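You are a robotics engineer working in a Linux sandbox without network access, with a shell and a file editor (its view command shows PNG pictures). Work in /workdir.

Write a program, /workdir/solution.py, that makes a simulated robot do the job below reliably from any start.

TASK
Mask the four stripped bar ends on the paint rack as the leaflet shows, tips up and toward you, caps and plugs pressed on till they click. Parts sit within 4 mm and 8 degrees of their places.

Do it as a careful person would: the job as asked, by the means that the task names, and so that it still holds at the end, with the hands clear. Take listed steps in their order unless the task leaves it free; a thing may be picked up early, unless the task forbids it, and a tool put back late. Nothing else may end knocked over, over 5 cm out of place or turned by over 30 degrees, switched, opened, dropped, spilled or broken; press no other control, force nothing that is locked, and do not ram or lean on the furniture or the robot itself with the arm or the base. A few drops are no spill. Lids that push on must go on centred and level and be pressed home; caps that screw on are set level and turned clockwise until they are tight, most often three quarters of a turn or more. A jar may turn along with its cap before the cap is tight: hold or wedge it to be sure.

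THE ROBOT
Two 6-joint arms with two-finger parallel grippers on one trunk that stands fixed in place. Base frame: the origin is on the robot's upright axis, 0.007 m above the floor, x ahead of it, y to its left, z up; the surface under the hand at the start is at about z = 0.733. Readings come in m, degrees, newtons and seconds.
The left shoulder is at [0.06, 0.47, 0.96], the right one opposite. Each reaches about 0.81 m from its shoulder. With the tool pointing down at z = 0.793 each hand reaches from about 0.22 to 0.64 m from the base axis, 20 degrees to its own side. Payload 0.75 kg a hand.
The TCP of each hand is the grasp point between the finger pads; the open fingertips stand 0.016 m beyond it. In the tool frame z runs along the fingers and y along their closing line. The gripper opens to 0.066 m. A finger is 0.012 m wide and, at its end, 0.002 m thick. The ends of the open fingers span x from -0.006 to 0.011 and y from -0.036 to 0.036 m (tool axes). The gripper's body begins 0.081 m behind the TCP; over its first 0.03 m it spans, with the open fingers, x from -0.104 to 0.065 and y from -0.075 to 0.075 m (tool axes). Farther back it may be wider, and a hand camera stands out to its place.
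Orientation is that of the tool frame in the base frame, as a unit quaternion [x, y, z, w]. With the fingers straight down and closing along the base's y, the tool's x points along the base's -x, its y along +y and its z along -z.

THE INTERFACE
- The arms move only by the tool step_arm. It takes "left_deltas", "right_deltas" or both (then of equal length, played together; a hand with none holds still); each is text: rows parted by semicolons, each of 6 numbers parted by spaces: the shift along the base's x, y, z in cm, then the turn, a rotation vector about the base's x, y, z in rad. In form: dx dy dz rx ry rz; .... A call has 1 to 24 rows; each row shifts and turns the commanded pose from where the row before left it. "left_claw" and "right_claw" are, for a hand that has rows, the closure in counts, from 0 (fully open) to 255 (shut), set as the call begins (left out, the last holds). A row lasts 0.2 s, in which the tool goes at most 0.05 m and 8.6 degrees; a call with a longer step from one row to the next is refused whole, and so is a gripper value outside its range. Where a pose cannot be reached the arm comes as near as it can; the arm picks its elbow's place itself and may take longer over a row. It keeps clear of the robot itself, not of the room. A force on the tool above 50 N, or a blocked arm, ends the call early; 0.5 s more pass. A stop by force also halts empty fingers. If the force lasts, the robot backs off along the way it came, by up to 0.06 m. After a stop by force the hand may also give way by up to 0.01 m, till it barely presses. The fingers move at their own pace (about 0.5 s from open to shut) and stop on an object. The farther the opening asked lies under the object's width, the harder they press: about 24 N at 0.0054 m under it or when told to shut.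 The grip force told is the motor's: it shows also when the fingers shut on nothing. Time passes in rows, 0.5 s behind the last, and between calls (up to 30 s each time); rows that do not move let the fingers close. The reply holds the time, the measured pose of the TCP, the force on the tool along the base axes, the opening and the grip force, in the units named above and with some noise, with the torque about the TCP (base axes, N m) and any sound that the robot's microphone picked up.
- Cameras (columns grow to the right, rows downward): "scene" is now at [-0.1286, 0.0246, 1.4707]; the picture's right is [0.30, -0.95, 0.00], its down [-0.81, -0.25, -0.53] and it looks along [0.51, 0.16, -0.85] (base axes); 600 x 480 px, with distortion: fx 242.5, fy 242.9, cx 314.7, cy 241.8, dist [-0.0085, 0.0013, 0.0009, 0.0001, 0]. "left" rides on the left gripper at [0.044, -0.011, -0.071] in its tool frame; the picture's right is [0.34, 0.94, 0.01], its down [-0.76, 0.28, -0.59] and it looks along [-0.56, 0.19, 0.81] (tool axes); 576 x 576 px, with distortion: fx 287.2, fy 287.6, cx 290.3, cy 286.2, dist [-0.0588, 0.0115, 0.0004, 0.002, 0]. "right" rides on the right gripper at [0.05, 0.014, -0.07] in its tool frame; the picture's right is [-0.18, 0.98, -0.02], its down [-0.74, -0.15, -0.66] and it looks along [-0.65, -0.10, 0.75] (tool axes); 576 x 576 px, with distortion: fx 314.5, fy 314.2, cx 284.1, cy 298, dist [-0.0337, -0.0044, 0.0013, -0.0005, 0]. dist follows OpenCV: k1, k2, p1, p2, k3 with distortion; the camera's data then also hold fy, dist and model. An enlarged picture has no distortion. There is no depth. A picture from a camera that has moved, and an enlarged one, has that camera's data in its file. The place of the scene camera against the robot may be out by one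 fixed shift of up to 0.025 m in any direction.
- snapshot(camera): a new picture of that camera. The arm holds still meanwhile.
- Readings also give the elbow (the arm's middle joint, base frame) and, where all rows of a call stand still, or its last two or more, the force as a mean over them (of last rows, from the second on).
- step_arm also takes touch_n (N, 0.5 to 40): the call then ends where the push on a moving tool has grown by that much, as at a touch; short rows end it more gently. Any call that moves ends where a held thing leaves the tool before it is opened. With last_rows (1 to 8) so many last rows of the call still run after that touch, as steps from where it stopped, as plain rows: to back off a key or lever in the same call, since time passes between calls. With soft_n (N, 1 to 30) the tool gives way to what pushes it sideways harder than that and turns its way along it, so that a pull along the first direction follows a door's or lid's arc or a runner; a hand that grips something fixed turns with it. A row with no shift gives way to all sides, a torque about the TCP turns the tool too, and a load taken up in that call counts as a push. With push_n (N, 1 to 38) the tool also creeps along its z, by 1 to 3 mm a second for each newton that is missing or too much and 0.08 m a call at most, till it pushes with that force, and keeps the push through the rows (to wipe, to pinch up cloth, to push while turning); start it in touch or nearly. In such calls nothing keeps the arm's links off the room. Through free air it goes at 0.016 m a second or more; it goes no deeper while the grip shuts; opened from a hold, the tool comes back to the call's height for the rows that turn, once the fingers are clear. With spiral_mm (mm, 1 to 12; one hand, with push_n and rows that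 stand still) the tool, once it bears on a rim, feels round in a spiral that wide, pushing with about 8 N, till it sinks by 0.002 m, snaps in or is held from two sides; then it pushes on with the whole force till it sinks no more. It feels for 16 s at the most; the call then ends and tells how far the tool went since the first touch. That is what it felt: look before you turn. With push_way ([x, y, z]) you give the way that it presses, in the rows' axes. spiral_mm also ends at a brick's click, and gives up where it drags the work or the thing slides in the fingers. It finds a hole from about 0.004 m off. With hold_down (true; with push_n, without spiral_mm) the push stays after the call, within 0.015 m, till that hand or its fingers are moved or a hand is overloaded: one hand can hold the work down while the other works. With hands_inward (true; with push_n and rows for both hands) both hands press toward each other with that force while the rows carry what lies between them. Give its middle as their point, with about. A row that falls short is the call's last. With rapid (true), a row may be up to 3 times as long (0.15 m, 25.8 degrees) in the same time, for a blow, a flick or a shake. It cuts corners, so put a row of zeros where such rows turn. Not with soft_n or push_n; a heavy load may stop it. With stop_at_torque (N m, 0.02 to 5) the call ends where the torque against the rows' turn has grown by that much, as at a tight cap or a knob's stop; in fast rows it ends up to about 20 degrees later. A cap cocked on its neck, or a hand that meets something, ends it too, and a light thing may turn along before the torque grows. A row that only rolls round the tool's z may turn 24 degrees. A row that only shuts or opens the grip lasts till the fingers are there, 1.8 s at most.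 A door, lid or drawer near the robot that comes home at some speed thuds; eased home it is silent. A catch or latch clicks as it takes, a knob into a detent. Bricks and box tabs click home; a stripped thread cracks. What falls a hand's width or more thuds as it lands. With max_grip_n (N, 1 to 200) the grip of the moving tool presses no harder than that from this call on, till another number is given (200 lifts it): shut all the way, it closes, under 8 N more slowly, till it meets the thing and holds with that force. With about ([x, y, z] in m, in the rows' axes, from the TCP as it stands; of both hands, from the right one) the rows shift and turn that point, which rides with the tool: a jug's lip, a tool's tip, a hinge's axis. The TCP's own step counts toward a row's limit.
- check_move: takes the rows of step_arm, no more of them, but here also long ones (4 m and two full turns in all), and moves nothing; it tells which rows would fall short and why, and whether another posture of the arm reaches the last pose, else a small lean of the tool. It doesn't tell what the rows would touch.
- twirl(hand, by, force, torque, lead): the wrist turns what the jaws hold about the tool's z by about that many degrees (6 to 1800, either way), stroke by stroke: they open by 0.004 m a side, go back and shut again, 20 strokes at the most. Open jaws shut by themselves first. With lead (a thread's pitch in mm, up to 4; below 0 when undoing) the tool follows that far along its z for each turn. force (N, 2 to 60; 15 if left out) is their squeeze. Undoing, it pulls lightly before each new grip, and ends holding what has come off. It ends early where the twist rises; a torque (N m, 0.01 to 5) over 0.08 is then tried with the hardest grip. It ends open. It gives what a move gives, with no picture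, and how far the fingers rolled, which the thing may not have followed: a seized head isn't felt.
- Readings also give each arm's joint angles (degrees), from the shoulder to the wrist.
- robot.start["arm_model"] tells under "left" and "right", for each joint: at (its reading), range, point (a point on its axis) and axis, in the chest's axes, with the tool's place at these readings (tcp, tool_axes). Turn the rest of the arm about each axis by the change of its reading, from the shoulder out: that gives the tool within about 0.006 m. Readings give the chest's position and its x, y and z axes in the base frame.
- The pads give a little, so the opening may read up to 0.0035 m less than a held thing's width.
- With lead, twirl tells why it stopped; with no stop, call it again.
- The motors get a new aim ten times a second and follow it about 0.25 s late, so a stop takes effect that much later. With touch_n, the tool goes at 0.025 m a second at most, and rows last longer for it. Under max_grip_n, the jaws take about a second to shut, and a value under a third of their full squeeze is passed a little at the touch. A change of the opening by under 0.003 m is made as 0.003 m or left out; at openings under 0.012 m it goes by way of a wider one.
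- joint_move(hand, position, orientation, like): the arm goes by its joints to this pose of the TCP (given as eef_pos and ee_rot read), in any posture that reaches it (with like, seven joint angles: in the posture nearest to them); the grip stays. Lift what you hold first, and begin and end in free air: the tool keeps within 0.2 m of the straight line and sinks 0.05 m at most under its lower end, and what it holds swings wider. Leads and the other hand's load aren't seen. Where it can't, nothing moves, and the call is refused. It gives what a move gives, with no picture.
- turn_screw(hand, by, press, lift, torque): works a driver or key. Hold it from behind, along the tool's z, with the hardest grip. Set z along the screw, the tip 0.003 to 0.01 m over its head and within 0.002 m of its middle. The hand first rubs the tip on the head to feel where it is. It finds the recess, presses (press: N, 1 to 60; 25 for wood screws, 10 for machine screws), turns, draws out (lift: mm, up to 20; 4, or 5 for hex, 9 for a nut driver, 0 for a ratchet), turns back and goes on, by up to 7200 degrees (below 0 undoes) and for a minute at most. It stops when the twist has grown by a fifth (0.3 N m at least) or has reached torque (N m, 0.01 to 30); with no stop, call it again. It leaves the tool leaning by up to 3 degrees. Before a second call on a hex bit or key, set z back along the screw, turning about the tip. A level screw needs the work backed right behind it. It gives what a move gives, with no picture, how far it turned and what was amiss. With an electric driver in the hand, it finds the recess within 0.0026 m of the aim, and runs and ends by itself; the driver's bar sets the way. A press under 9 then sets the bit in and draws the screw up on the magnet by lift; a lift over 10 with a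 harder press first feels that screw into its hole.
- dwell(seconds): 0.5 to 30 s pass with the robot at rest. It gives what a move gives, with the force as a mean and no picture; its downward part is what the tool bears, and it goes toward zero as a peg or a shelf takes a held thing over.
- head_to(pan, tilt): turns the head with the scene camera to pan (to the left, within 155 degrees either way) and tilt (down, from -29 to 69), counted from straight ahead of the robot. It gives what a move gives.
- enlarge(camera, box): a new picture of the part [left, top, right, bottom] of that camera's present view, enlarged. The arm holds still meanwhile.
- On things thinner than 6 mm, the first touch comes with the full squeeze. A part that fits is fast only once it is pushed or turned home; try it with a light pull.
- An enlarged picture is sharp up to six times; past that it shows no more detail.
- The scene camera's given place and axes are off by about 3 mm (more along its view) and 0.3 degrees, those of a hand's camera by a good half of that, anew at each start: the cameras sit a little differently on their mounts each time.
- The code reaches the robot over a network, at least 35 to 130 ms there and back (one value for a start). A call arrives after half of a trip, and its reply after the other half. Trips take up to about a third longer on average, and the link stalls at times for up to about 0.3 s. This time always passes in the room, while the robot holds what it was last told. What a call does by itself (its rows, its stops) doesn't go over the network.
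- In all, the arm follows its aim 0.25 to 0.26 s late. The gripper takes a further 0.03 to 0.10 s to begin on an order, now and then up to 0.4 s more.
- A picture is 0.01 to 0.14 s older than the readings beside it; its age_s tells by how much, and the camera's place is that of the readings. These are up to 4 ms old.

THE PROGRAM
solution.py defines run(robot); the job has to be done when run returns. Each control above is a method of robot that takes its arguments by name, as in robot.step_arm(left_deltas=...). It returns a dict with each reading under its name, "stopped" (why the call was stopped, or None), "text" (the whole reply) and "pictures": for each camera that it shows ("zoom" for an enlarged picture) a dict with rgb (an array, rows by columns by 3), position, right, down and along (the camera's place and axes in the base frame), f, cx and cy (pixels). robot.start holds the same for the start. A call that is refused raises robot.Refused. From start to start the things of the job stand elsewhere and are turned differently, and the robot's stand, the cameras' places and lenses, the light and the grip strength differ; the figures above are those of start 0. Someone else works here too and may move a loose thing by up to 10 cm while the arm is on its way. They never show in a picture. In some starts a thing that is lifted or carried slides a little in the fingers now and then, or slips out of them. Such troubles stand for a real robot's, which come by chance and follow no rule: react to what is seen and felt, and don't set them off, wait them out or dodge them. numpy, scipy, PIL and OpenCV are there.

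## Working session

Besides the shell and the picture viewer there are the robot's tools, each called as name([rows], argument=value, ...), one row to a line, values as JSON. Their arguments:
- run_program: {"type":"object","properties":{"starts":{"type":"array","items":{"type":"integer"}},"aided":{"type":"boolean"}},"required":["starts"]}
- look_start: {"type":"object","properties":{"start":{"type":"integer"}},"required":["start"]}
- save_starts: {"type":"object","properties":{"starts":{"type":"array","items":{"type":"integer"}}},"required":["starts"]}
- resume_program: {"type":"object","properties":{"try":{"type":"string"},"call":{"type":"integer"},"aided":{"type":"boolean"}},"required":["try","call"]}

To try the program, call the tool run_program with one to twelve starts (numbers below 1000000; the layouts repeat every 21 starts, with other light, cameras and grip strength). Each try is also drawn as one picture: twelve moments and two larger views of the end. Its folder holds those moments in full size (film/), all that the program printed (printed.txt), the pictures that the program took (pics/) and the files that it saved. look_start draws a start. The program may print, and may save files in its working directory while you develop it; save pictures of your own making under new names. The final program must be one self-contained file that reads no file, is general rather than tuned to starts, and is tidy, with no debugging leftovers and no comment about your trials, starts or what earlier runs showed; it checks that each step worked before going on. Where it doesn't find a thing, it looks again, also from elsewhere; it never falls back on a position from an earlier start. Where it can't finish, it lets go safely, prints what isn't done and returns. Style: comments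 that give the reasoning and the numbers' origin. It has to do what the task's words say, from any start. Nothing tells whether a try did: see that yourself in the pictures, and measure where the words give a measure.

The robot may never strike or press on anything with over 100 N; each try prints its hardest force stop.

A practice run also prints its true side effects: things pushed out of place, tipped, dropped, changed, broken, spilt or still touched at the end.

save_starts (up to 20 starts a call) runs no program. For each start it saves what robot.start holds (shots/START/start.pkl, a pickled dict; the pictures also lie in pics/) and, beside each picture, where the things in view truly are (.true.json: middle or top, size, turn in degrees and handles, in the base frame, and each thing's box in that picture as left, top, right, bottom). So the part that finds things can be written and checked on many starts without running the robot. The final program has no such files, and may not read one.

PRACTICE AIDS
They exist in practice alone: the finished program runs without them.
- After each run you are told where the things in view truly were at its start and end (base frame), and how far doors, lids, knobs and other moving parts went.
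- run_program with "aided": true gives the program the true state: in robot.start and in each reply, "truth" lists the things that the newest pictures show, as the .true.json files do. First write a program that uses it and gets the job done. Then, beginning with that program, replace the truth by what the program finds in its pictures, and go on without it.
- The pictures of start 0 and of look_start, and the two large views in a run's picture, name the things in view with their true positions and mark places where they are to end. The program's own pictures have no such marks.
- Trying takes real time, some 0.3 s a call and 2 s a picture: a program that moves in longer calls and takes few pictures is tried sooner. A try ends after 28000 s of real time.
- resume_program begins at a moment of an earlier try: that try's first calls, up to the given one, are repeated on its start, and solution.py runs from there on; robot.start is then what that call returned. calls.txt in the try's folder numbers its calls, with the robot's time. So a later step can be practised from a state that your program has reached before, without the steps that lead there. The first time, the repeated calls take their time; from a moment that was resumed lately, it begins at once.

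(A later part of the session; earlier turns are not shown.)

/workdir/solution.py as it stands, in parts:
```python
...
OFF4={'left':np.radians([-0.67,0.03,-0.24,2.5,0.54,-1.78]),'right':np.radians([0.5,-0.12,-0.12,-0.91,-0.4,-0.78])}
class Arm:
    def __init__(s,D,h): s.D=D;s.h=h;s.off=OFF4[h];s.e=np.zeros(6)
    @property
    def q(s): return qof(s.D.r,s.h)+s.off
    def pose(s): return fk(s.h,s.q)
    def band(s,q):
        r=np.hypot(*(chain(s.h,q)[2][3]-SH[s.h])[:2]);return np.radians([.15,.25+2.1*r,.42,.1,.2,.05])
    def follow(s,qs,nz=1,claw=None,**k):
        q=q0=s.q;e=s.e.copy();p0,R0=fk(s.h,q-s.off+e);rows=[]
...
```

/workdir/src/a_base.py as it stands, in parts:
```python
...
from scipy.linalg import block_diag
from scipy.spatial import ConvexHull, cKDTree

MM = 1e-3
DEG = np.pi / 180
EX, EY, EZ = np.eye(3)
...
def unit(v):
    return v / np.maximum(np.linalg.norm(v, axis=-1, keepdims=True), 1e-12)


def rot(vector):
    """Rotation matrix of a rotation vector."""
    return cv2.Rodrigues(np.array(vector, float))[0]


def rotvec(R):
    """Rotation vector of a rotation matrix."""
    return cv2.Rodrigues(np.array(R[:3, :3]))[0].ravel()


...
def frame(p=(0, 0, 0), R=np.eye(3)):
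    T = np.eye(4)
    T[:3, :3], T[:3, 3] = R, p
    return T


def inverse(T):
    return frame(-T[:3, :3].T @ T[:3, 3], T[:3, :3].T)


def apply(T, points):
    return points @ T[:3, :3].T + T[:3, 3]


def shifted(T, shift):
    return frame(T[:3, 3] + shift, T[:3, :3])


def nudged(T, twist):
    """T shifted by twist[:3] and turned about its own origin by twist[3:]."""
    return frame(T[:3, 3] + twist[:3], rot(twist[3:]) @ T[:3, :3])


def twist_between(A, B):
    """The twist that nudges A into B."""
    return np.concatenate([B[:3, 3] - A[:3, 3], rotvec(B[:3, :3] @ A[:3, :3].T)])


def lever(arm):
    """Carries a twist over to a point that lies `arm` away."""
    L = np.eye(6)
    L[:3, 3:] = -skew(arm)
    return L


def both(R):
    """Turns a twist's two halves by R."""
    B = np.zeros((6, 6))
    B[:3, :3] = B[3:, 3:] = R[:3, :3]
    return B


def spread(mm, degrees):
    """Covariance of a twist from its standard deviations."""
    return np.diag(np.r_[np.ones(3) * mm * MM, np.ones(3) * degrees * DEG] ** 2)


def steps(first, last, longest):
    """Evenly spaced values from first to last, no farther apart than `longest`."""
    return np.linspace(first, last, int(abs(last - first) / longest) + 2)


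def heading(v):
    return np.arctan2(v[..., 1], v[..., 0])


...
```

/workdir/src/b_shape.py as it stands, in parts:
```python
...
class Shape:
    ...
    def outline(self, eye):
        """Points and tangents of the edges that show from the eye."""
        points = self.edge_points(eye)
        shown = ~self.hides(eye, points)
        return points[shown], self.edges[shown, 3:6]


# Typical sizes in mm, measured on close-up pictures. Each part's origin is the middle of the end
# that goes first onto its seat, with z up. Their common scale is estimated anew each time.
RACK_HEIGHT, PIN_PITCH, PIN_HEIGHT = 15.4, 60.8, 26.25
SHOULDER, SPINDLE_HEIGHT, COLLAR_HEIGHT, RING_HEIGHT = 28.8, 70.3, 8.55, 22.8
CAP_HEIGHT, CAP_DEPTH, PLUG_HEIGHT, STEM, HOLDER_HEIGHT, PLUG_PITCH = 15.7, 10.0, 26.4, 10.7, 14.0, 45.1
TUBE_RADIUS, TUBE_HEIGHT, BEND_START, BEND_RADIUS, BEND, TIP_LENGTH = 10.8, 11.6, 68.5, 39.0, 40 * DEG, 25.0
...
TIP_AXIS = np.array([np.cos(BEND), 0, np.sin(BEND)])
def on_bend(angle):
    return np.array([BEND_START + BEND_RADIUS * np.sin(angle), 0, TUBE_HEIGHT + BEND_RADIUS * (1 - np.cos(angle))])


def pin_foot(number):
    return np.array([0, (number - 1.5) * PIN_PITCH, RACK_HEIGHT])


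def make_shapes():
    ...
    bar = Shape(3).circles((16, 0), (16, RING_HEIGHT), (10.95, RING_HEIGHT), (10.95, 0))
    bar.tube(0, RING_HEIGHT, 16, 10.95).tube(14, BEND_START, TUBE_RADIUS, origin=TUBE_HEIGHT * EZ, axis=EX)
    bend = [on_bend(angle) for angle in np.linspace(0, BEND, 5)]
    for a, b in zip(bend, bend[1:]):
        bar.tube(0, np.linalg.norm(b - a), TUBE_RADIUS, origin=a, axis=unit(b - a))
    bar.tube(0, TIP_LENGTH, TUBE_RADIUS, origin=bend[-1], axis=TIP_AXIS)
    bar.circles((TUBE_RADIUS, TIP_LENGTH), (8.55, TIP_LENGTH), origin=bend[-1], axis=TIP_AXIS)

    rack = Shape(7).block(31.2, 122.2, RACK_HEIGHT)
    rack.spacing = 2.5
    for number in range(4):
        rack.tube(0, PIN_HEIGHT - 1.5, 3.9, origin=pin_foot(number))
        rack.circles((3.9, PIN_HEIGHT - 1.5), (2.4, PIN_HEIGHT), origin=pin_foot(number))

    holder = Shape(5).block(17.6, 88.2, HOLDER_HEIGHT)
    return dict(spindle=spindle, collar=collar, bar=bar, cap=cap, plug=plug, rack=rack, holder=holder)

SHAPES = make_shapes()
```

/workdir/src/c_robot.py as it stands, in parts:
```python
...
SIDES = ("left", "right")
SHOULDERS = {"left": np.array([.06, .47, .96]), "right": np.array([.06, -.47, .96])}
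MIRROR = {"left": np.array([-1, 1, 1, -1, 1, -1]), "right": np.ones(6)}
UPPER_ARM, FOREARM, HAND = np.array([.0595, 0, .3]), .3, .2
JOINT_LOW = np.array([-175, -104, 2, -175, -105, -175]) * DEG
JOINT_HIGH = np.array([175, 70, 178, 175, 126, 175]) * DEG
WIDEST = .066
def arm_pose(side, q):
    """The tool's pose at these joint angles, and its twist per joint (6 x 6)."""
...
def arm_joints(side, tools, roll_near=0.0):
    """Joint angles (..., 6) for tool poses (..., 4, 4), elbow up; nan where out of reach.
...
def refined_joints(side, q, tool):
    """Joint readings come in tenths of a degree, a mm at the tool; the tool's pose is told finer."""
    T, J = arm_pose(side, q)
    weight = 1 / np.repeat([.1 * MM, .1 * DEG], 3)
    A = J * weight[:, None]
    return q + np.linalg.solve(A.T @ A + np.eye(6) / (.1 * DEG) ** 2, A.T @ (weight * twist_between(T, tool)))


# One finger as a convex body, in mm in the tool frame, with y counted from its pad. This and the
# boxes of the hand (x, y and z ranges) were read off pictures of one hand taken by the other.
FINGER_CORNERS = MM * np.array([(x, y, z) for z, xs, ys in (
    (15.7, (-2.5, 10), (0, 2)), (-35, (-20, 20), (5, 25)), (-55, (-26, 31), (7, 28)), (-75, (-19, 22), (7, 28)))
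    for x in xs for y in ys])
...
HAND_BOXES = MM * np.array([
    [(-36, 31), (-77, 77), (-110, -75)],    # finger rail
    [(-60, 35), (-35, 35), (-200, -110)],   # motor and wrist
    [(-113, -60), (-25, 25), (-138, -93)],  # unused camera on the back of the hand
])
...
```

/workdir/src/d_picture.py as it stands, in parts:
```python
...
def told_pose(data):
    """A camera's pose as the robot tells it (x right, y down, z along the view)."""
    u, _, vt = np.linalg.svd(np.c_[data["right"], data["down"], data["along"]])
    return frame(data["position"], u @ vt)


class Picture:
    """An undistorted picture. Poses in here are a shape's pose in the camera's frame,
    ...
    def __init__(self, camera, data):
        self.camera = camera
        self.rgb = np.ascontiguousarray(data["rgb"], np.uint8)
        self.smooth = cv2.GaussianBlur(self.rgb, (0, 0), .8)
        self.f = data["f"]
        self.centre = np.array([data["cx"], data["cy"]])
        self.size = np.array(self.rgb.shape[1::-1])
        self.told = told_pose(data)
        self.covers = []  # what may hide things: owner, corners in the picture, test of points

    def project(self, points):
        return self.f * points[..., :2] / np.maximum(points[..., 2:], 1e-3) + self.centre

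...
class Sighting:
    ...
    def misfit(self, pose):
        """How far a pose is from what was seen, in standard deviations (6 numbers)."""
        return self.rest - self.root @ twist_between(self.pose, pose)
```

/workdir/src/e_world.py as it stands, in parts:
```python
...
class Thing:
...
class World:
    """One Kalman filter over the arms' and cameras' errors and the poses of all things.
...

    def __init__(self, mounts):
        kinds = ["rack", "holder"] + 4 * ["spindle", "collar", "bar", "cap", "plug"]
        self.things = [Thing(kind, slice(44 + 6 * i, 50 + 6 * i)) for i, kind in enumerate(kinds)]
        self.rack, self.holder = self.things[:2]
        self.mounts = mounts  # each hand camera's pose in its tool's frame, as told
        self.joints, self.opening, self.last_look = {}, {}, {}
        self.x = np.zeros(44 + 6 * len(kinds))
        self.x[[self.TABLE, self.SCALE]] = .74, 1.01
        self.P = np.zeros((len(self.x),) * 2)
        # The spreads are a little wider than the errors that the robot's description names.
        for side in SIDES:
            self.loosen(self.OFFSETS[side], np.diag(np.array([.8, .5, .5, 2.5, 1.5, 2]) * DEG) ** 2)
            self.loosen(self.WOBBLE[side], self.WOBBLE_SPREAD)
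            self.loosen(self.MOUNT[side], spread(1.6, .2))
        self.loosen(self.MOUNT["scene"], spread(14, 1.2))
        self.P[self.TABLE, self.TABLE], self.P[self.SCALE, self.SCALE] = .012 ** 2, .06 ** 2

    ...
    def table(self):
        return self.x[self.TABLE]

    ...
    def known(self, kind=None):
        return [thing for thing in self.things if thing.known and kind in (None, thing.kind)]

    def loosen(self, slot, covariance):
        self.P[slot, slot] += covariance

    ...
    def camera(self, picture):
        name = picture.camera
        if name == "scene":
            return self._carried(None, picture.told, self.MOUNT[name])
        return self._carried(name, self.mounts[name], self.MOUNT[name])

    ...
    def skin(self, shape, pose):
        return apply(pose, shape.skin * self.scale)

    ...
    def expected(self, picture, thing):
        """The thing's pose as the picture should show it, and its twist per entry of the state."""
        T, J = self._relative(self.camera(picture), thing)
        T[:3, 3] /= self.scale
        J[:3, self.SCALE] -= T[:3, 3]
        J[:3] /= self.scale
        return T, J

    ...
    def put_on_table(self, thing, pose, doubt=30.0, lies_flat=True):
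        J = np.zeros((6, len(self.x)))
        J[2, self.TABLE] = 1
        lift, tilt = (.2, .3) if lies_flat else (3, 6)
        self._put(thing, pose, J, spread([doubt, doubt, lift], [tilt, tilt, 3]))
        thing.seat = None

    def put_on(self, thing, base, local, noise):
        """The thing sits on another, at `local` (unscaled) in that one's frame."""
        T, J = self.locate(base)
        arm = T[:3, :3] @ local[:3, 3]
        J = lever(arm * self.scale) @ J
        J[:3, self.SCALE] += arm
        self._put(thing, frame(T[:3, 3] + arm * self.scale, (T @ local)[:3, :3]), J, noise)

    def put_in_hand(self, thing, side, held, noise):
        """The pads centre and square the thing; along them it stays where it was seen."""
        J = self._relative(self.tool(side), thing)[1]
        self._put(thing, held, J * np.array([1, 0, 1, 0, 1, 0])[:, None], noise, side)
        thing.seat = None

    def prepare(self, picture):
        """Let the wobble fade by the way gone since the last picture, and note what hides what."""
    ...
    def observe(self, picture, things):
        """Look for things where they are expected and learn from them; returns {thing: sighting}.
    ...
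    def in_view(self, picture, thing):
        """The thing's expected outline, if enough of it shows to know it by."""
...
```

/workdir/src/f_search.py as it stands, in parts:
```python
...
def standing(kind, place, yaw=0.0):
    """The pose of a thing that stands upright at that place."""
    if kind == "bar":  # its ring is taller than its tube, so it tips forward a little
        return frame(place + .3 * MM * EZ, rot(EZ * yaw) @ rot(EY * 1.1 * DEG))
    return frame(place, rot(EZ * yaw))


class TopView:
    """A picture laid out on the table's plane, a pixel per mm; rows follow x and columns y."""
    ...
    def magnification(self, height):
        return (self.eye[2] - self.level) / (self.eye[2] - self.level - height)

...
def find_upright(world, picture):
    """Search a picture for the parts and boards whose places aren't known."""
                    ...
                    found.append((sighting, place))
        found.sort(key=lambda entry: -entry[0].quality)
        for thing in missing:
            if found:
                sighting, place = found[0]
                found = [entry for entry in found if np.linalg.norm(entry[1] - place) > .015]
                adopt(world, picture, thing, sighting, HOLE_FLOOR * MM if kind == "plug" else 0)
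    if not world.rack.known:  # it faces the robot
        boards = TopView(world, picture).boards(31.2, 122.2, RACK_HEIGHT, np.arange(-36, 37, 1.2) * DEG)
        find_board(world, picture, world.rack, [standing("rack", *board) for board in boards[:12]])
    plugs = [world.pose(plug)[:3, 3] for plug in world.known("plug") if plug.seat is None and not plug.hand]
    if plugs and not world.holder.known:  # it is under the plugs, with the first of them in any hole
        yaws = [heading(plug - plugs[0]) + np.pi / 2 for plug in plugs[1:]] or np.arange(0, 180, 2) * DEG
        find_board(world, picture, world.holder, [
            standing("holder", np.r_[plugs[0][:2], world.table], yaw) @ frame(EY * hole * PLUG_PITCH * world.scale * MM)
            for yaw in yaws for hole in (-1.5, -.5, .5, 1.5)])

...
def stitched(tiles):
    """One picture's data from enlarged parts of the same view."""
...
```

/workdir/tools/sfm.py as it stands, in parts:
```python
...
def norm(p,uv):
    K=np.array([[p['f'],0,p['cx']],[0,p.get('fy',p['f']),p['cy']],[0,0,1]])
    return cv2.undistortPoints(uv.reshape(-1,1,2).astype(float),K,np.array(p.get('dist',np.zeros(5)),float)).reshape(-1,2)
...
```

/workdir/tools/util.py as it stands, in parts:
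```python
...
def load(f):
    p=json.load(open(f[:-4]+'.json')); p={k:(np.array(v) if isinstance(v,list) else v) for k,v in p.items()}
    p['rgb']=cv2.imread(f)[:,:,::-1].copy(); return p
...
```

View /workdir/tmp/m.png

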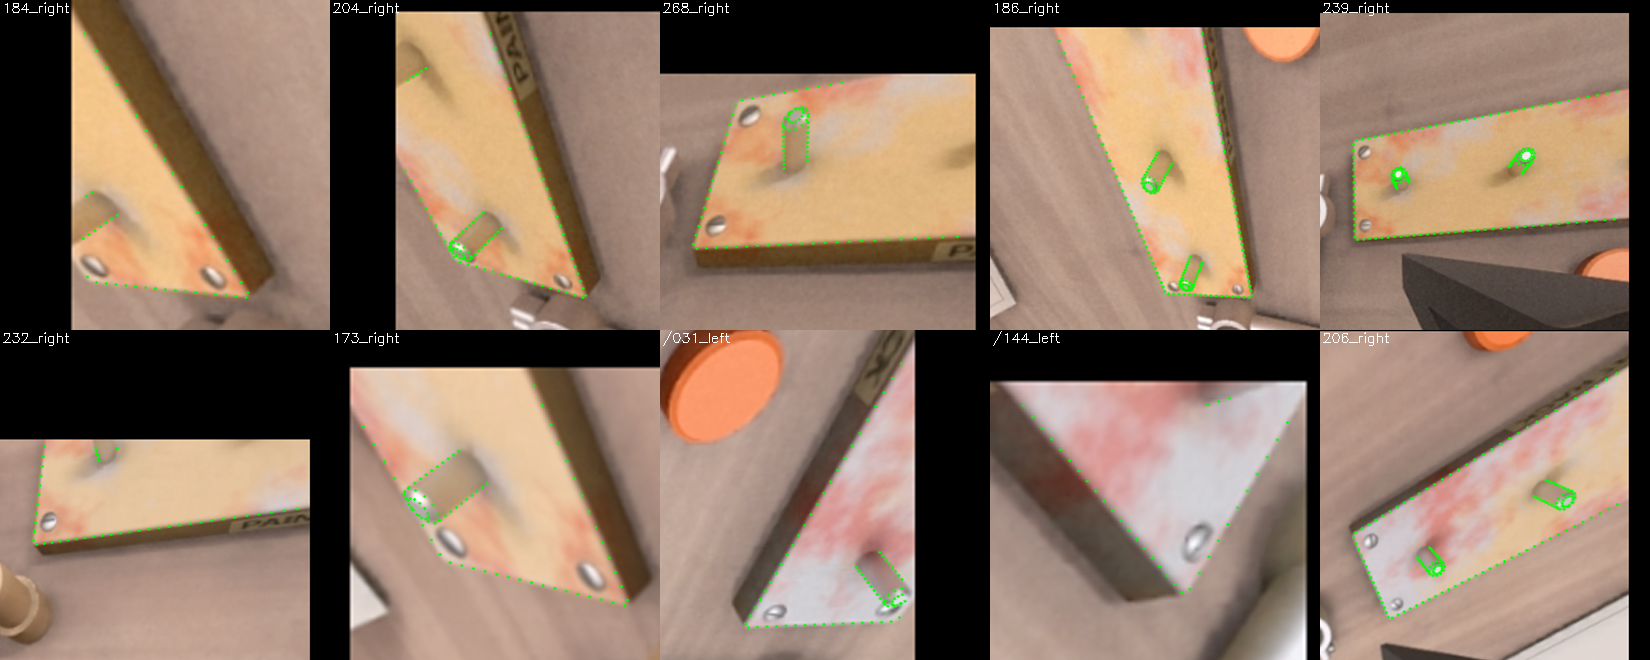

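```bash
cd /workdir; sed -i 's/15.4, 60.8, 26.25/15.5, 60.8, 26.3/; s/block(31.2, 122.2/block(31.1, 122.2/' src/b_shape.py; sed -i 's/boards(31.2, 122.2/boards(31.1, 122.2/' src/f_search.py
sed -i 's/self.centre = np.array(\[data\["cx"\], data\["cy"\]\])/self.centre = np.array([data["cx"], data["cy"]]) - .5  # counted from the first pixel'"'"'s middle/' src/d_picture.py
cat > src/g_plan.py <<'E'
# ---------------------------------------------------------------- planning

class Clutter:
    """All that is on the table besides the job's things, as an upper bound on its height."""
    CELL = 4  # mm

    def __init__(self, world, picture):
        view = TopView(world, picture)
        size = (view.SIZE[1] // self.CELL, view.SIZE[0] // self.CELL)
        light = np.log(cv2.resize(view.rgb, size, interpolation=cv2.INTER_AREA) + 8.0)
        covered = cv2.erode(cv2.resize(view.covered, size), np.ones((3, 3))) > 0
        # Most of the middle is bare table. Shadows dim it, but hardly change its tint.
        light -= np.median(light[35:110, 60:-60].reshape(-1, 3), 0)
        brightness = light.mean(2)
        bare = (np.linalg.norm(light - brightness[..., None], axis=2) < .1) & (brightness > -.8) & (brightness < .5)
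        ours = np.zeros(bare.shape, np.uint8)
        for thing in world.known():
            pixels = view.pixels(world.skin(thing.shape, world.pose(thing))) / self.CELL
            ours[tuple(np.clip(pixels, 0, np.subtract(size, 1)).astype(int).T[::-1])] = 1
        bare = np.uint8(bare & covered) | cv2.dilate(ours, np.ones((7, 7)))
        self.bare = cv2.morphologyEx(cv2.morphologyEx(bare, cv2.MORPH_CLOSE, np.ones((3, 3))),
                                     cv2.MORPH_OPEN, np.ones((3, 3)))
        # Nothing stands before the table's near edge. Elsewhere a thing can be only as tall
        # as the column over its place shows no bare table behind it.
        taken = np.uint8((self.bare == 0) & (np.maximum.accumulate(self.bare, 0) > 0) & covered)
        nadir = (view.eye[:2] - view.CORNER)[::-1] / MM / self.CELL
        column, self.height = taken.copy(), np.zeros(bare.shape, np.float32)
        for height in np.arange(.01, .3, .01):
            self.height[column > 0] = height
            zoom = view.magnification(height)
            column &= cv2.warpAffine(taken, np.c_[np.eye(2) * zoom, nadir * (1 - zoom)], size,
                                     flags=cv2.INTER_NEAREST | cv2.WARP_INVERSE_MAP, borderValue=1)
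        self.height = cv2.dilate(self.height, np.ones((5, 5)))

    def cells(self, points):
        cells = (points[:, :2] - TopView.CORNER) / MM / self.CELL
        return tuple(np.clip(cells, 0, np.subtract(self.bare.shape, 1)).astype(int).T)


def hull_points(corners, spacing):
    """Points about that far apart all over the convex hull of the corners."""
    points = []
    for a, b, c in corners[ConvexHull(corners).simplices]:
        u, v = np.meshgrid(*(steps(0, 1, spacing / 2 / np.linalg.norm(edge)) for edge in (b - a, c - a)))
        inside = u + v <= 1
        points.append(a + np.outer(u[inside], b - a) + np.outer(v[inside], c - a))
    points = np.vstack([corners] + points)
    return points[np.unique(np.round(points / spacing), axis=0, return_index=True)[1]]


def box_points(box, spacing):
    return hull_points(np.array([(x, y, z) for x in box[0] for y in box[1] for z in box[2]]), spacing)


FINGER_POINTS = hull_points(FINGER_CORNERS, 7 * MM)
BODY_POINTS = np.vstack([box_points(box, 14 * MM) for box in HAND_BOXES])
CAMERA_POINTS = box_points(MM * np.array([(-16, 15), (-11, 11), (-24, 4)]), 8 * MM)  # round its lens


def finger_points(opening):
    finger = FINGER_POINTS + EY * opening / 2
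    return np.vstack([finger, finger * [1, -1, 1]])


# For each kind, in mm: the width where it is gripped, how far over its lower end the fingertips
# stay, and how far it slides along its seat from first touch to home.
WIDTH = {"spindle": 21.1, "collar": 32.0, "bar": 21.6, "cap": 32.1, "plug": 21.7}
TIP_HEIGHT = {"spindle": 38.0, "collar": 1.8, "bar": 3.0, "cap": 4.0, "plug": STEM + 3}
TRAVEL = {"spindle": PIN_HEIGHT, "collar": SPINDLE_HEIGHT - SHOULDER, "cap": CAP_DEPTH, "plug": STEM,
          "bar": SPINDLE_HEIGHT - SHOULDER - COLLAR_HEIGHT}
PAD = np.array([3.5, 0, 10]) * MM  # the middle of the pads' ends in the tool frame
PLAY = 5 * MM                      # each open finger's distance from the part
HOVER = 45 * MM                    # the fingers are clear of any part this far back from its grip


def grasps(kind, scale):
    """The ways to hold a part, as its poses in the tool frame (n x 4 x 4), and what each costs.

    The pads close across its round body, and the tool leans by a pitch about their line. The rack
    lies beyond the reach of an upright tool, so parts have to be taken at the lean they go on with.
    On a bar end's level tube the tool may also roll a little to the side.
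    """
    ways, costs = [], []
    corners = np.array([(x, y, 15.7 * MM) for x in (-2.5 * MM, 10 * MM)
                        for y in np.array([-1, 1]) * (WIDTH[kind] * MM / 2 + PLAY)]) - PAD
    for pitch in np.arange(-48, 57, 8):
        for spin, roll in [(s, r) for s in (0, 180) for r in (-20, -10, 0, 10, 20)] if kind == "bar" else [(0, 0)]:
            R = rot(EX * roll * DEG) @ rot(EZ * spin * DEG) @ rot(EY * (180 - pitch) * DEG)
            grip = EZ * (TIP_HEIGHT[kind] * scale * MM - (corners @ R[2]).min())
            cost = .6 * (pitch / 45) ** 2
            if kind == "bar":
                # Near its centre of gravity. At a steep pitch its own tip blocks the camera.
                grip = np.array([50 * scale * MM, 0, TUBE_HEIGHT * scale * MM])
                grip += rot(EX * roll * DEG)[:, 2] * max(0, 1.5 * MM - grip[2] - (corners @ R[2]).min())
                cost += .4 * (roll / 20) ** 2 + (max(abs(pitch) - 25, 0) / 15) ** 2
            ways.append(inverse(frame(grip - R @ PAD, R)))
            costs.append(cost)
    return np.array(ways), np.array(costs)


def posture_cost(q):
    """Keeps away from a stretched elbow and a straight wrist, where small moves go badly."""
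    elbow, wrist = q[..., 2] / DEG, abs(q[..., 4]) / DEG
    cost = ((np.maximum(60 - elbow, 0) / 18) ** 2 + (np.maximum(elbow - 140, 0) / 15) ** 2
            + (np.maximum(30 - wrist, 0) / 15) ** 2 + .1 * q[..., 3] ** 2 + .05 * q[..., 5] ** 2)
    fine = ((q > JOINT_LOW + 8 * DEG) & (q < JOINT_HIGH - 8 * DEG)).all(-1) & (elbow > 28) & (wrist > 10)
    return np.where(fine, cost, np.inf)


class Room:
    """What the hand has to keep clear of: the table, the clutter and the things but one."""

    def __init__(self, world, clutter, without=None, planned=()):
        self.world, self.clutter = world, clutter
        bodies = [(thing.shape, world.pose(thing)) for thing in world.known() if thing is not without and not thing.hand]
        self.points = np.vstack([world.skin(shape, pose) for shape, pose in bodies + list(planned)])
        self.tree = cKDTree(self.points, balanced_tree=False, compact_nodes=True)
        self.top = self.points[:, 2].max()

    def body(self, side):
        return np.vstack([BODY_POINTS, CAMERA_POINTS + self.world.mounts[side][:3, 3]])

    def gaps(self, points):
        """Each point's distance from the table and the things, up to 25 mm."""
        gaps = np.minimum(points[:, 2] - self.world.table, .025)
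        low = points[:, 2] < self.top + .025
        gaps[low] = np.minimum(gaps[low], self.tree.query(points[low], distance_upper_bound=.025)[0])
        return gaps

    def in_clutter(self, points):
        """How deep the points reach under the clutter's greatest possible height."""
        height = self.clutter.height[self.clutter.cells(points)]
        return (height - (points[:, 2] - self.world.table))[height > 0].max(initial=0)

    def hand_cost(self, side, tool, opening, way_out):
        """What it costs to have the open hand there and along its way out."""
        hand = np.vstack([finger_points(opening), self.body(side)])
        tips = np.tile(hand[:, 2] > -10 * MM, 3)
        points = np.vstack([apply(tool, hand) + way_out * part for part in (0, .35, 1)])
        gaps = self.gaps(points)
        # The fingertips are placed to about 1 mm; the rest is known and modelled less well.
        tip_gap, other_gap, depth = gaps[tips].min() - 1.2 * MM, gaps[~tips].min() - 4 * MM, self.in_clutter(points)
        if min(tip_gap, other_gap) < 0:
            return np.inf
        return np.exp(-tip_gap / (1.5 * MM)) + 3 * np.exp(-other_gap / (4 * MM)) + (depth > 0) * (3 + depth / .01)


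class Station:
    """All the ways in which one arm could hold a part at one pose: costs per grasp and spin.

    The clearance of a way is worked out only when it looks the best one.
    """

    def __init__(self, room, side, kind, held, pose, way_out):
        self.room, self.side, self.kind, self.way_out = room, side, kind, way_out
        spins = [0] if kind == "bar" else np.arange(0, 360, 10) * DEG
        self.poses = np.array([pose @ frame(R=rot(EZ * spin)) for spin in spins])
        self.tools = self.poses @ np.linalg.inv(held)[:, None]
        back = self.tools.copy()
        back[..., :3, 3] += way_out
        q = arm_joints(side, self.tools)
        self.cost = (posture_cost(q) + posture_cost(arm_joints(side, back, q[..., 3]))) / 2 + self.GUESS
        self.checked = ~np.isfinite(self.cost)

    GUESS = .5  # what the clearance costs where there is fair room

    def check(self, grasp):
        """Work out the clearance of this grasp's best spin; False if that was done before."""
        way = grasp, self.cost[grasp].argmin()
        if self.checked[way]:
            return False
        opening = WIDTH[self.kind] * self.room.world.scale * MM + 2 * PLAY
        self.cost[way] += max(self.room.hand_cost(self.side, self.tools[way], opening, self.way_out) - self.GUESS, 0)
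        self.checked[way] = True
        return True

    def pose(self, grasp):
        return self.poses[self.cost[grasp].argmin()]


# One carry: the part's pose in the tool, and its poses (with the spin that suits the arm) at both ends.
Carry = namedtuple("Carry", "cost side held start end")
NO_CARRY = Carry(np.inf, None, None, None, None)


class Planner:
    """Finds carries for the parts of one kind."""

    def __init__(self, room, kind):
        self.kind = kind
        self.held, cost = grasps(kind, room.world.scale)
        own = cKDTree(SHAPES[kind].skin * room.world.scale)
        self.cost = {side: np.where([own.query(apply(inverse(held), room.body(side)), distance_upper_bound=.006)[0].min()
                                     < 1 for held in self.held], np.inf, cost) for side in SIDES}

    def stations(self, room, pose, way_out=EZ * HOVER):
        return [Station(room, side, self.kind, self.held, pose, way_out) for side in SIDES]

    def totals(self, starts, ends):
        return np.array([self.cost[a.side] + a.cost.min(1) + b.cost.min(1) for a, b in zip(starts, ends)])

    def carry(self, starts, ends):
        while True:
            totals = self.totals(starts, ends)
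            arm, grasp = np.unravel_index(totals.argmin(), totals.shape)
            if not np.isfinite(totals[arm, grasp]):
                return NO_CARRY
            if not (starts[arm].check(grasp) or ends[arm].check(grasp)):
                return Carry(totals[arm, grasp], SIDES[arm], self.held[grasp],
                             starts[arm].pose(grasp), ends[arm].pose(grasp))

    def by_way_of_table(self, room, starts, ends):
        """The first of two carries that meet on a free spot of the table, with the cost of both."""
        world, clutter = room.world, room.clutter
        free = clutter.bare.copy()
        free[clutter.cells(room.points)] = 0
        space = cv2.distanceTransform(free, cv2.DIST_L2, 5) * clutter.CELL * MM
        spots = []
        for x in np.arange(.26, .56, .03):
            for y in np.arange(-.42, .43, .03):
                for yaw in (120, 150, 180, 210, 240) if self.kind == "bar" else (0,):
                    pose = standing(self.kind, np.array([x, y, world.table]), yaw * DEG)
                    gap = space[clutter.cells(apply(pose, SHAPES[self.kind].skin[::20] * world.scale))].min()
                    if gap > .015:
                        spot = self.stations(room, pose)
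                        hope = self.totals(starts, spot).min() + self.totals(spot, ends).min()
                        spots.append((hope, 3 * np.exp(-gap / .025), spot))
        best = NO_CARRY
        for tried, (hope, crowding, spot) in enumerate(sorted(spots, key=lambda entry: entry[0] + entry[1])):
            if hope + crowding >= best.cost or tried >= (10 if best.side else 60):
                break
            first = self.carry(starts, spot)
            cost = first.cost + crowding + (self.carry(spot, ends).cost if first.side else 0)
            if cost < best.cost:
                best = first._replace(cost=cost)
        return best


def raised(side, q, lift):
    """The joints that put the tool this much higher, drawn in where the arm would get too straight."""
    tool = shifted(arm_pose(side, q)[0], EZ * lift)
    wrist = tool[:3, 3] - HAND * tool[:3, 2] - SHOULDERS[side]
    reach = max(.58, np.linalg.norm(wrist - EZ * lift))
    beyond = max(0, np.hypot(*wrist[:2]) - np.sqrt(reach ** 2 - wrist[2] ** 2))
    return arm_joints(side, shifted(tool, -beyond * unit(wrist * [1, 1, 0])), q[3])


def joint_line(a, b):
    """Rows from a to b (without a), each at most about 4 cm at the tool and 7 degrees in a joint."""
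    n = int(max(abs(b - a)[:3].max() * .6 / .04, abs(b - a).max() / (7 * DEG))) + 1
    return list(np.linspace(a, b, n + 1)[1:])


def route(room, side, start, goal, hand):
    """Joint rows from start to goal that arch over all in the way; hand holds its points and its load's."""
    def tightest(rows):
        points = np.vstack([apply(arm_pose(side, q)[0], hand) for q in rows])
        return room.gaps(points).min() - room.in_clutter(points)

    wanted = min(.02, tightest([start, goal]) - 2 * MM)
    best = -np.inf, None
    heights = [arm_pose(side, q)[0][2, 3] for q in (start, goal)]
    for level in [min(heights)] + list(max(heights) + np.arange(0, .16, .03)):
        corners = [raised(side, q, level - height) for q, height in zip((start, goal), heights) if level > height + .005]
        corners = [start] + corners + [goal]
        rows = np.array([start] + [q for a, b in zip(corners, corners[1:]) for q in joint_line(a, b)])
        gap = tightest(np.vstack([rows, (rows[1:] + rows[:-1]) / 2]))
        if gap > best[0] and (best[1] is None or ((rows > JOINT_LOW) & (rows < JOINT_HIGH)).all()):
            best = gap, list(rows[1:])
        if best[0] >= wanted:
            break
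    return best[1]


E
sed -i '1i from collections import namedtuple\n' src/a_base.py; sed -i 's/^from scipy.spatial import ConvexHull, cKDTree/&\nfrom scipy.spatial.transform import Rotation/' src/a_base.py
python - <<'E'
s=open('/workdir/src/a_base.py').read()
s=s.replace("    return cv2.Rodrigues(np.array(R[:3, :3]))[0].ravel()","    return cv2.Rodrigues(np.ascontiguousarray(R[:3, :3]))[0].ravel()")
open('/workdir/src/a_base.py','w').write(s)
E
cat > src/h_arm.py <<'E'
# ---------------------------------------------------------------- moving

class Mishap(Exception):
    """A step did not go as planned; the job takes stock and tries again."""


def read_joints(reply, side):
    q = np.array(reply[side + "_joint angles"])[[0, 1, 3, 4, 5, 6]] * DEG * MIRROR[side]
    tool = frame(reply[side + "_eef_pos"], Rotation.from_quat(reply[side + "_ee_rot"]).as_matrix())
    return refined_joints(side, q, tool)


class Arm:
    """Moves one tool to true poses.

    A joint starts to move only once its command leads it by its friction band. So the rows carry
    that lead along, and turn it round wherever the joint turns round.
    """

    def __init__(self, robot, world, side):
        self.robot, self.world, self.side = robot, world, side
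        self.lens = robot.start["pictures"][side]
        self.lead = np.zeros(6)
        self.reply = robot.start
        self.heard = ""

    @property
    def q(self):
        return self.world.joints[self.side] + self.world.x[World.OFFSETS[self.side]]

    @property
    def tool(self):
        return self.world.tool(self.side)[0]

    @property
    def opening(self):
        return self.world.opening[self.side]

    def joints_for(self, tool, roll_near):
        q = arm_joints(self.side, nudged(tool, -self.world.x[World.WOBBLE[self.side]]), roll_near)
        if not ((q > JOINT_LOW) & (q < JOINT_HIGH)).all():
            raise Mishap("a pose is out of the %s arm's reach" % self.side)
        return q

    def band(self, q):
        """Half the friction band, measured by reversing each joint. The shoulder's grows with its load."""
        out = UPPER_ARM[0] * np.cos(q[1]) + UPPER_ARM[2] * np.sin(q[1]) + FOREARM * np.sin(q[1] + q[2])
        return np.array([.15, .25 + 2.1 * out, .42, .1, .2, .05]) * DEG

    def send(self, rows, opening=None, **options):
        """Play rows of twists (m, rad); returns why they were stopped, or None."""
        if opening is not None:
            options[self.side + "_claw"] = int(np.clip(round(255 * (1 - opening / WIDEST)), 0, 255))
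        for first in range(0, len(rows), 24):
            text = ";".join("%.2f %.2f %.2f %.3f %.3f %.3f" % (*row[:3] * 100, *row[3:]) for row in rows[first:first + 24])
            self.reply = self.robot.step_arm(**{self.side + "_deltas": text}, **options)
            self.world.read(self.reply)
            self.heard += self.reply["text"]
            if self.reply["stopped"]:
                break
        return self.reply["stopped"]

    def rows(self, commands):
        """Rows that take the command from the first of these true joint angles through the others."""
        offsets = self.world.x[World.OFFSETS[self.side]]
        at, rows = arm_pose(self.side, commands[0] - offsets)[0], []
        for q in commands[1:]:
            goal = arm_pose(self.side, q - offsets)[0]
            whole = twist_between(at, goal)
            for left in range(int(max(np.linalg.norm(whole[:3]) / .049, np.linalg.norm(whole[3:]) / .147)), -1, -1):
                row = twist_between(at, goal) / (left + 1)
                rows.append(np.r_[row[:3].round(4), row[3:].round(3)])  # as the robot rounds them
                at = nudged(at, rows[-1])
        return rows

    def follow(self, path, rest=1, **options):
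        """Go through a list of true joint angles, then stand still for some rows."""
        q, lead = self.q, self.lead
        commands = [q + lead]
        for goal in path:
            band = self.band(goal)
            lead, q = np.clip(lead + 8 * (goal - q), -band, band), goal
            commands.append(q + lead)
        stopped = self.send(self.rows(commands) + rest * [np.zeros(6)], **options)
        if stopped:
            self.lead = np.zeros(6)
            raise Mishap("the %s arm was stopped: %s" % (self.side, stopped))
        # A joint that went too far was most likely carried there by the command's jitter.
        shown = np.clip(lead + q - self.q, -band, band)
        self.lead = np.where((self.q - q) * lead > 0, .7 * lead + .3 * shown, shown)

    def line(self, goal, step=15 * MM, **options):
        start, path = self.tool, [self.q]
        whole = twist_between(start, goal)
        n = int(max(np.linalg.norm(whole[:3]) / step, np.linalg.norm(whole[3:]) / .1)) + 1
        for i in range(n):
            path.append(self.joints_for(nudged(start, whole * (i + 1) / n), path[-1][3]))
        self.follow(path[1:], **options)

    def settle(self, goal, point=PAD, axis=EZ, across=.7 * MM, along=1.2 * MM, tries=6):
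        """Edge the tool on until its `point` is within these distances of where goal puts it."""
        weight = np.eye(6) / (.8 * DEG)
        weight[:3, :3] = (np.eye(3) - np.outer(axis, axis)) / across + np.outer(axis, axis) / along
        for left in range(tries, -1, -1):
            at_point = weight @ lever(goal[:3, :3] @ point)
            error = at_point @ twist_between(self.tool, goal)
            if max(np.linalg.norm(error[:3]), np.linalg.norm(error[3:])) < 1 or not left:
                return np.linalg.norm(error[:3])
            # The last mm is left to the wrist and elbow, as the shoulder sticks and then jumps.
            A = at_point @ arm_pose(self.side, self.q)[1]
            shy = np.diag([10, 300 if abs(error).max() < 5 else 10, 20, 10, 10, 10]) ** 2
            change = np.linalg.solve(A.T @ A + shy, A.T @ error)
            change[abs(change) < [3e-4, 1.5e-3, 5e-4, 0, 0, 0]] = 0
            self.follow([self.q + change])

    def grip(self, opening):
        self.send(2 * [np.zeros(6)], opening)

    def picture(self, points=None):
        """A picture from this hand, enlarged on these points if there are any."""
        world, lens = self.world, self.lens
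        size = np.shape(lens["rgb"])[0]
        middle, half = np.full(2, size / 2), size / 2
        if points is not None:
            seen = apply(inverse(self.tool @ world.mounts[self.side]), points)
            seen[:, 2] = np.maximum(seen[:, 2], .02)
            pixels = np.clip(lens["f"] * seen[:, :2] / seen[:, 2:] + (lens["cx"], lens["cy"]), 0, size)
            half = min(np.ptp(pixels, axis=0).max() / 2 + lens["f"] * .025 / seen[:, 2].mean(), half)
            middle = np.clip((pixels.min(0) + pixels.max(0)) / 2, half, size - half)
        box = [int(edge) for edge in np.r_[middle - half, middle + half]]
        picture = Picture(self.side, self.robot.enlarge(camera=self.side, box=box)["pictures"]["zoom"])
        tool = picture.told @ inverse(world.mounts[self.side])
        world.joints[self.side] = refined_joints(self.side, world.joints[self.side], tool)
        world.prepare(picture)
        return picture


E
python - <<'E'
s=open('/workdir/src/e_world.py').read()
s=s.replace('''    def loosen(self''','''    def read(self, reply):
        for side in SIDES:
            self.joints[side], self.opening[side] = read_joints(reply, side), reply[side + "_grip_width"]

    def loosen(self''')
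s=s.replace("def __init__(self, mounts):","def __init__(self, start):").replace('''        self.mounts = mounts  # each hand camera's pose in its tool's frame, as told
        self.joints, self.opening, self.last_look = {}, {}, {}
''','''        self.joints, self.opening, self.last_look = {}, {}, {}
        self.read(start)
        self.mounts = {side: inverse(arm_pose(side, self.joints[side])[0]) @ told_pose(start["pictures"][side])
                       for side in SIDES}  # each hand camera's pose in its tool's frame, as told
''')
open('/workdir/src/e_world.py','w').write(s)
h=open('/workdir/src/h_arm.py').read();a=h.index('def read_joints');b=h.index('class Arm:');f=h[a:b];open('/workdir/src/h_arm.py','w').write(h[:a]+h[b:])
c=open('/workdir/src/c_robot.py').read();c=c.replace('# One finger as',f+'# One finger as');open('/workdir/src/c_robot.py','w').write(c)
E
cat > src/i_job.py <<'E'
# ---------------------------------------------------------------- the job

ORDER = ("spindle", "collar", "bar", "cap", "plug")  # the leaflet's steps 2 to 6
# How far under its width the grip is told to close on each kind, in mm.
SQUEEZE = {"spindle": 8, "collar": 2.0, "bar": 8, "cap": 3.0, "plug": 6}


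def leaning(side, x, y, z, azimuth=0, lean=0):
    """A tool pose given for the right arm (m, degrees), mirrored for the left one."""
    mirror = -1 if side == "left" else 1
    return frame([x, mirror * y, z], rot(EZ * mirror * azimuth * DEG) @ rot(EY * (180 - lean) * DEG))


def same_spin(kind, pose, like):
    """A round part's pose, turned about its own axis to be as near to `like` as it can."""
    if kind == "bar":
        return pose
    y = unit(np.cross(pose[:3, 2], like[:3, 0]))
    return frame(pose[:3, 3], np.c_[np.cross(y, pose[:3, 2]), y, pose[:3, 2]])


class Job:
    def __init__(self, robot):
        self.robot = robot
        self.world = World(robot.start)
        self.arms = {side: Arm(robot, self.world, side) for side in SIDES}
        self.clutter = None

    # ---- getting about

    def travel(self, arm, tool, opening=None):
        """Take a hand, with what it holds, over everything to a pose in free air."""
        world, goal = self.world, arm.joints_for(tool, 0)
        if self.clutter is None:  # nothing is known yet, but the hands start well over the table
            return arm.follow(joint_line(arm.q, goal))
        hand = [finger_points(arm.opening), finger_points(opening or arm.opening)]
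        hand += [world.skin(thing.shape, inverse(arm.tool) @ world.pose(thing))[::7]
                 for thing in world.known() if thing.hand == arm.side]
        room = Room(world, self.clutter)
        arm.follow(route(room, arm.side, arm.q, goal, np.vstack(hand + [room.body(arm.side)])), opening=opening)

    def park(self, *sides):
        """Over its own shoulder's line a hand is out of the scene camera's view and the other's way."""
        for side in sides:
            tool = leaning(side, .3, -.45, self.world.table + .31)
            if np.linalg.norm(self.arms[side].tool[:3, 3] - tool[:3, 3]) > .04:
                self.travel(self.arms[side], tool)

    # ---- looking

    def overview(self):
        """The whole work area from the scene camera, put together from six enlarged parts."""
        self.park(*SIDES)
        corners = np.array([(x, y, self.world.table) for x in (.2, .84) for y in (-.56, .56)])
        pixels = self.wide.project(apply(inverse(self.wide.told), corners))
        low, high = np.maximum(pixels.min(0), 0), np.minimum(pixels.max(0), self.wide.size)
        tile = self.wide.size * ((high - low) / (2.85, 1.9) / self.wide.size).max()
        boxes = [np.r_[u, v, u + tile[0], v + tile[1]] for v in (low[1], high[1] - tile[1])
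                 for u in np.linspace(low[0], high[0] - tile[0], 3)]
        picture = Picture("scene", stitched([
            self.robot.enlarge(camera="scene", box=[int(edge) for edge in box])["pictures"]["zoom"] for box in boxes]))
        self.world.prepare(picture)
        return picture

    def get_to_know(self):
        world = self.world
        self.park(*SIDES)
        self.robot.head_to(pan=0, tilt=50)
        self.wide = Picture("scene", self.robot.snapshot(camera="scene")["pictures"]["scene"])
        picture = self.overview()
        find_upright(world, picture)
        self.clutter = Clutter(world, picture)
        # Views that differ in every joint, so that each joint's offset shows by itself.
        views = ((.3, -.33, .25, 20, 0), (.38, -.38, .17, 80, 22), (.47, -.28, .19, 135, 0),
                 (.36, -.13, .18, -60, 18), (.42, -.12, .17, 20, 22))
        for side, arm in self.arms.items():
            for x, y, height, azimuth, lean in views:
                self.travel(arm, leaning(side, x, y, world.table + height, azimuth, lean))
                world.observe(arm.picture(), world.known())
            self.park(side)
        self.clutter = Clutter(world, picture)

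    def look(self, arm, *bodies):
        """Look closely at some (kind, pose) and learn from all that shows; returns the picture and the sightings."""
        picture = arm.picture(np.vstack([self.world.skin(SHAPES[kind], pose)[::10] for kind, pose in bodies]))
        return picture, self.world.observe(picture, self.world.known())

    # ---- seats

    def mounted(self, kind, number):
        return next((thing for thing in self.world.known(kind) if thing.seat == number), None)

    def seat_on(self, kind, number):
        """What a part is mounted on, and its pose in that thing's frame (unscaled)."""
        if kind == "spindle":
            return self.world.rack, frame(pin_foot(number) * MM)
        if kind == "plug":
            home = on_bend(BEND) + (TIP_LENGTH - STEM) * TIP_AXIS
            return self.mounted("bar", number), frame(home * MM, rot(EY * (np.pi / 2 - BEND)))
        return self.mounted("spindle", number), frame(EZ * (SPINDLE_HEIGHT - TRAVEL[kind]) * MM, rot(EZ * np.pi))

    def seat(self, kind, number):
        """A part's pose when it is home. What isn't mounted yet is taken to be in its place."""
        base, local = self.seat_on(kind, number)
        under = self.world.pose(base) if base else self.seat("bar" if kind == "plug" else "spindle", number)
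        pose = under @ frame(local[:3, 3] * self.world.scale, local[:3, :3])
        if kind == "bar":  # square to the rack, whichever way its spindle is turned
            pose = same_spin("spindle", pose, self.world.pose(self.world.rack) @ local)
        return pose

    def way_off(self, kind, seat):
        """From a seat back to where the part hangs 18 mm clear of it."""
        return seat[:3, 2] * (TRAVEL[kind] * self.world.scale + 18) * MM

    # ---- handling

    def pick(self, arm, thing, carry):
        world, kind = self.world, thing.kind
        width = WIDTH[kind] * world.scale * MM
        self.park(*(side for side in SIDES if side != arm.side))
        self.travel(arm, shifted(carry.start @ inverse(carry.held), EZ * HOVER), width + 2 * PLAY)
        world.loosen(thing.slot, spread([.7, .7, 0], [0, 0, .5]))
        if thing not in self.look(arm, (kind, carry.start))[1]:
            thing.known = False
            raise Mishap("the %s isn't where it was" % kind)
        tool = same_spin(kind, world.pose(thing), carry.start) @ inverse(carry.held)
        arm.settle(shifted(tool, EZ * HOVER), across=1.5 * MM, along=6 * MM)
        arm.line(shifted(tool, EZ * MM), 8 * MM)
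        arm.settle(tool, across=1 * MM, along=1 * MM)
        arm.grip(width - SQUEEZE[kind] * MM)
        held = inverse(arm.tool) @ tool @ carry.held
        turn = rot(EY * twist_between(carry.held, held)[4])
        slid = (apply(held @ inverse(carry.held), PAD) - PAD) * [1, 0, 1]
        held = frame(PAD + slid, turn) @ frame(-PAD) @ carry.held
        to_origin = lever(held[:3, 3] - PAD)
        world.put_in_hand(thing, arm.side, held, to_origin @ spread([.7, .4, .7], [1, 2, 1]) @ to_origin.T)
        arm.line(shifted(arm.tool, EZ * HOVER), 10 * MM)
        if thing not in self.look(arm, (kind, world.pose(thing)))[1]:
            raise Mishap("the %s isn't in the hand" % kind)

    def aim(self, arm, thing, pose):
        """The tool pose that puts the held part at this pose, and the part's origin in the tool."""
        now = self.world.pose(thing)
        held = inverse(arm.tool) @ now
        return same_spin(thing.kind, pose, now) @ inverse(held), held[:3, 3]

    def let_go(self, arm, thing, way):
        arm.grip(WIDTH[thing.kind] * self.world.scale * MM + 2 * PLAY)
        arm.line(shifted(arm.tool, way), 10 * MM)

    def set_down(self, arm, thing, carry):
        world, kind = self.world, thing.kind
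        self.travel(arm, shifted(carry.end @ inverse(carry.held), EZ * 25 * MM))
        self.look(arm, (kind, world.pose(thing)))
        tool, point = self.aim(arm, thing, carry.end)
        arm.line(shifted(tool, EZ * 4 * MM), 8 * MM)
        arm.settle(shifted(tool, EZ * 3 * MM), point, across=3 * MM, along=2 * MM)
        arm.line(tool)
        pose = world.pose(thing)
        world.put_on_table(thing, standing(kind, np.r_[pose[:2, 3], world.table], heading(pose[:3, 0])), 2)
        self.let_go(arm, thing, EZ * HOVER)

    def mount(self, arm, thing, carry, number):
        world, kind = self.world, thing.kind
        way = self.way_off(kind, carry.end)
        travel = TRAVEL[kind] * world.scale * MM
        self.travel(arm, shifted(carry.end @ inverse(carry.held), way))
        for gap in (6 * MM, 2.5 * MM):
            seat = self.seat(kind, number)
            self.look(arm, (kind, world.pose(thing)), (kind, shifted(seat, seat[:3, 2] * travel / 3)))
            seat = self.seat(kind, number)
            axis = seat[:3, 2]
            home, point = self.aim(arm, thing, seat)
            if gap > 5 * MM:
                arm.line(shifted(home, axis * (travel + gap)), 6 * MM)
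            arm.settle(shifted(home, axis * (travel + gap)), point, axis, .7 * MM, 2 * MM)
        arm.line(shifted(home, axis * (travel - 6 * MM)), 5 * MM)
        self.look(arm, (kind, world.pose(thing)))
        arm.line(home, 5 * MM)
        if kind in ("cap", "plug"):
            self.press(arm, thing, axis)
        base, local = self.seat_on(kind, number)
        world.put_on(thing, base, local, spread([.5, .5, 1.5], [1, 1, 2]))
        thing.seat = number
        self.let_go(arm, thing, way)
        self.look(arm, (kind, seat))

    def press(self, arm, thing, axis):
        arm.send(10 * [np.zeros(6)], push_n=15, push_way=[float(v) for v in -axis])
        arm.lead = np.zeros(6)

    def next_carry(self, kind):
        """The part to move next, its carry, and the seat that it goes to (None: to the table)."""
        world = self.world
        parts = [thing for thing in world.known(kind) if thing.seat is None]
        numbers = [number for number in (1, 2, 0, 3) if not self.mounted(kind, number)]
        room = Room(world, self.clutter)
        planner = Planner(room, kind)
        rooms = {part: Room(world, self.clutter, part) for part in parts}
        starts = {part: planner.stations(rooms[part], world.pose(part)) for part in parts}
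        seats = {n: self.seat(kind, n) for n in numbers}
        ends = {n: planner.stations(room, seat, self.way_off(kind, seat)) for n, seat in seats.items()}
        direct = {(part, n): planner.carry(starts[part], ends[n]) for part in parts for n in numbers}
        pairs = min((list(zip(order, numbers)) for order in permutations(parts)),
                    key=lambda pairs: sum(min(direct[pair].cost, 9) for pair in pairs))
        part, number = min(pairs, key=lambda pair: direct[pair].cost > 7)
        if direct[part, number].cost > 7:
            relay = planner.by_way_of_table(rooms[part], starts[part], ends[number])
            if relay.cost < direct[part, number].cost:
                return part, relay, None
        if not direct[part, number].side:
            raise Mishap("no way to carry the %s" % kind)
        return part, direct[part, number], number

    def run(self):
        self.get_to_know()
        for kind in ORDER:
            while not all(self.mounted(kind, number) for number in range(4)):
                thing, carry, number = self.next_carry(kind)
                arm = self.arms[carry.side]
                self.pick(arm, thing, carry)
                if number is None:
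                    self.set_down(arm, thing, carry)
                else:
                    self.mount(arm, thing, carry, number)
        self.park(*SIDES)


def run(robot):
    cv2.setNumThreads(1)
    Job(robot).run()
E
sed -i 's/^from collections import namedtuple/&\nfrom itertools import permutations/' src/a_base.py
cat > dev/trace.py <<'E'


# ================================================================ development tracing
import pickle as _pk, time as _tm, traceback as _tb
np.set_printoptions(suppress=True, linewidth=220)
class _D: n=0; job=None; depth=0; clock=0; log=[]
def say(*a): print('%4d %6.1f '%(_D.n,_D.clock)+'  '*_D.depth,*a,file=open('say.txt','a'))
def _nm(t): return '%s%d'%(t.kind,(t.slot.start-56)//6%4)
def _tw(t): return '%s %s'%((t[:3]/MM).round(1),(t[3:]/DEG).round(1))
def _s(a):
    if isinstance(a,Thing): return _nm(a)
    if isinstance(a,Arm): return a.side
    if isinstance(a,Carry): return 'carry(%s %.1f pitch %.0f from %s to %s)'%(a.side,a.cost,np.degrees(np.arctan2(-a.held[0,2],-a.held[2,2])),a.start[:3,3].round(3),a.end[:3,3].round(3)) if a.side else 'none'
    if isinstance(a,(tuple,list)): return '('+','.join(_s(x) for x in a)+')'
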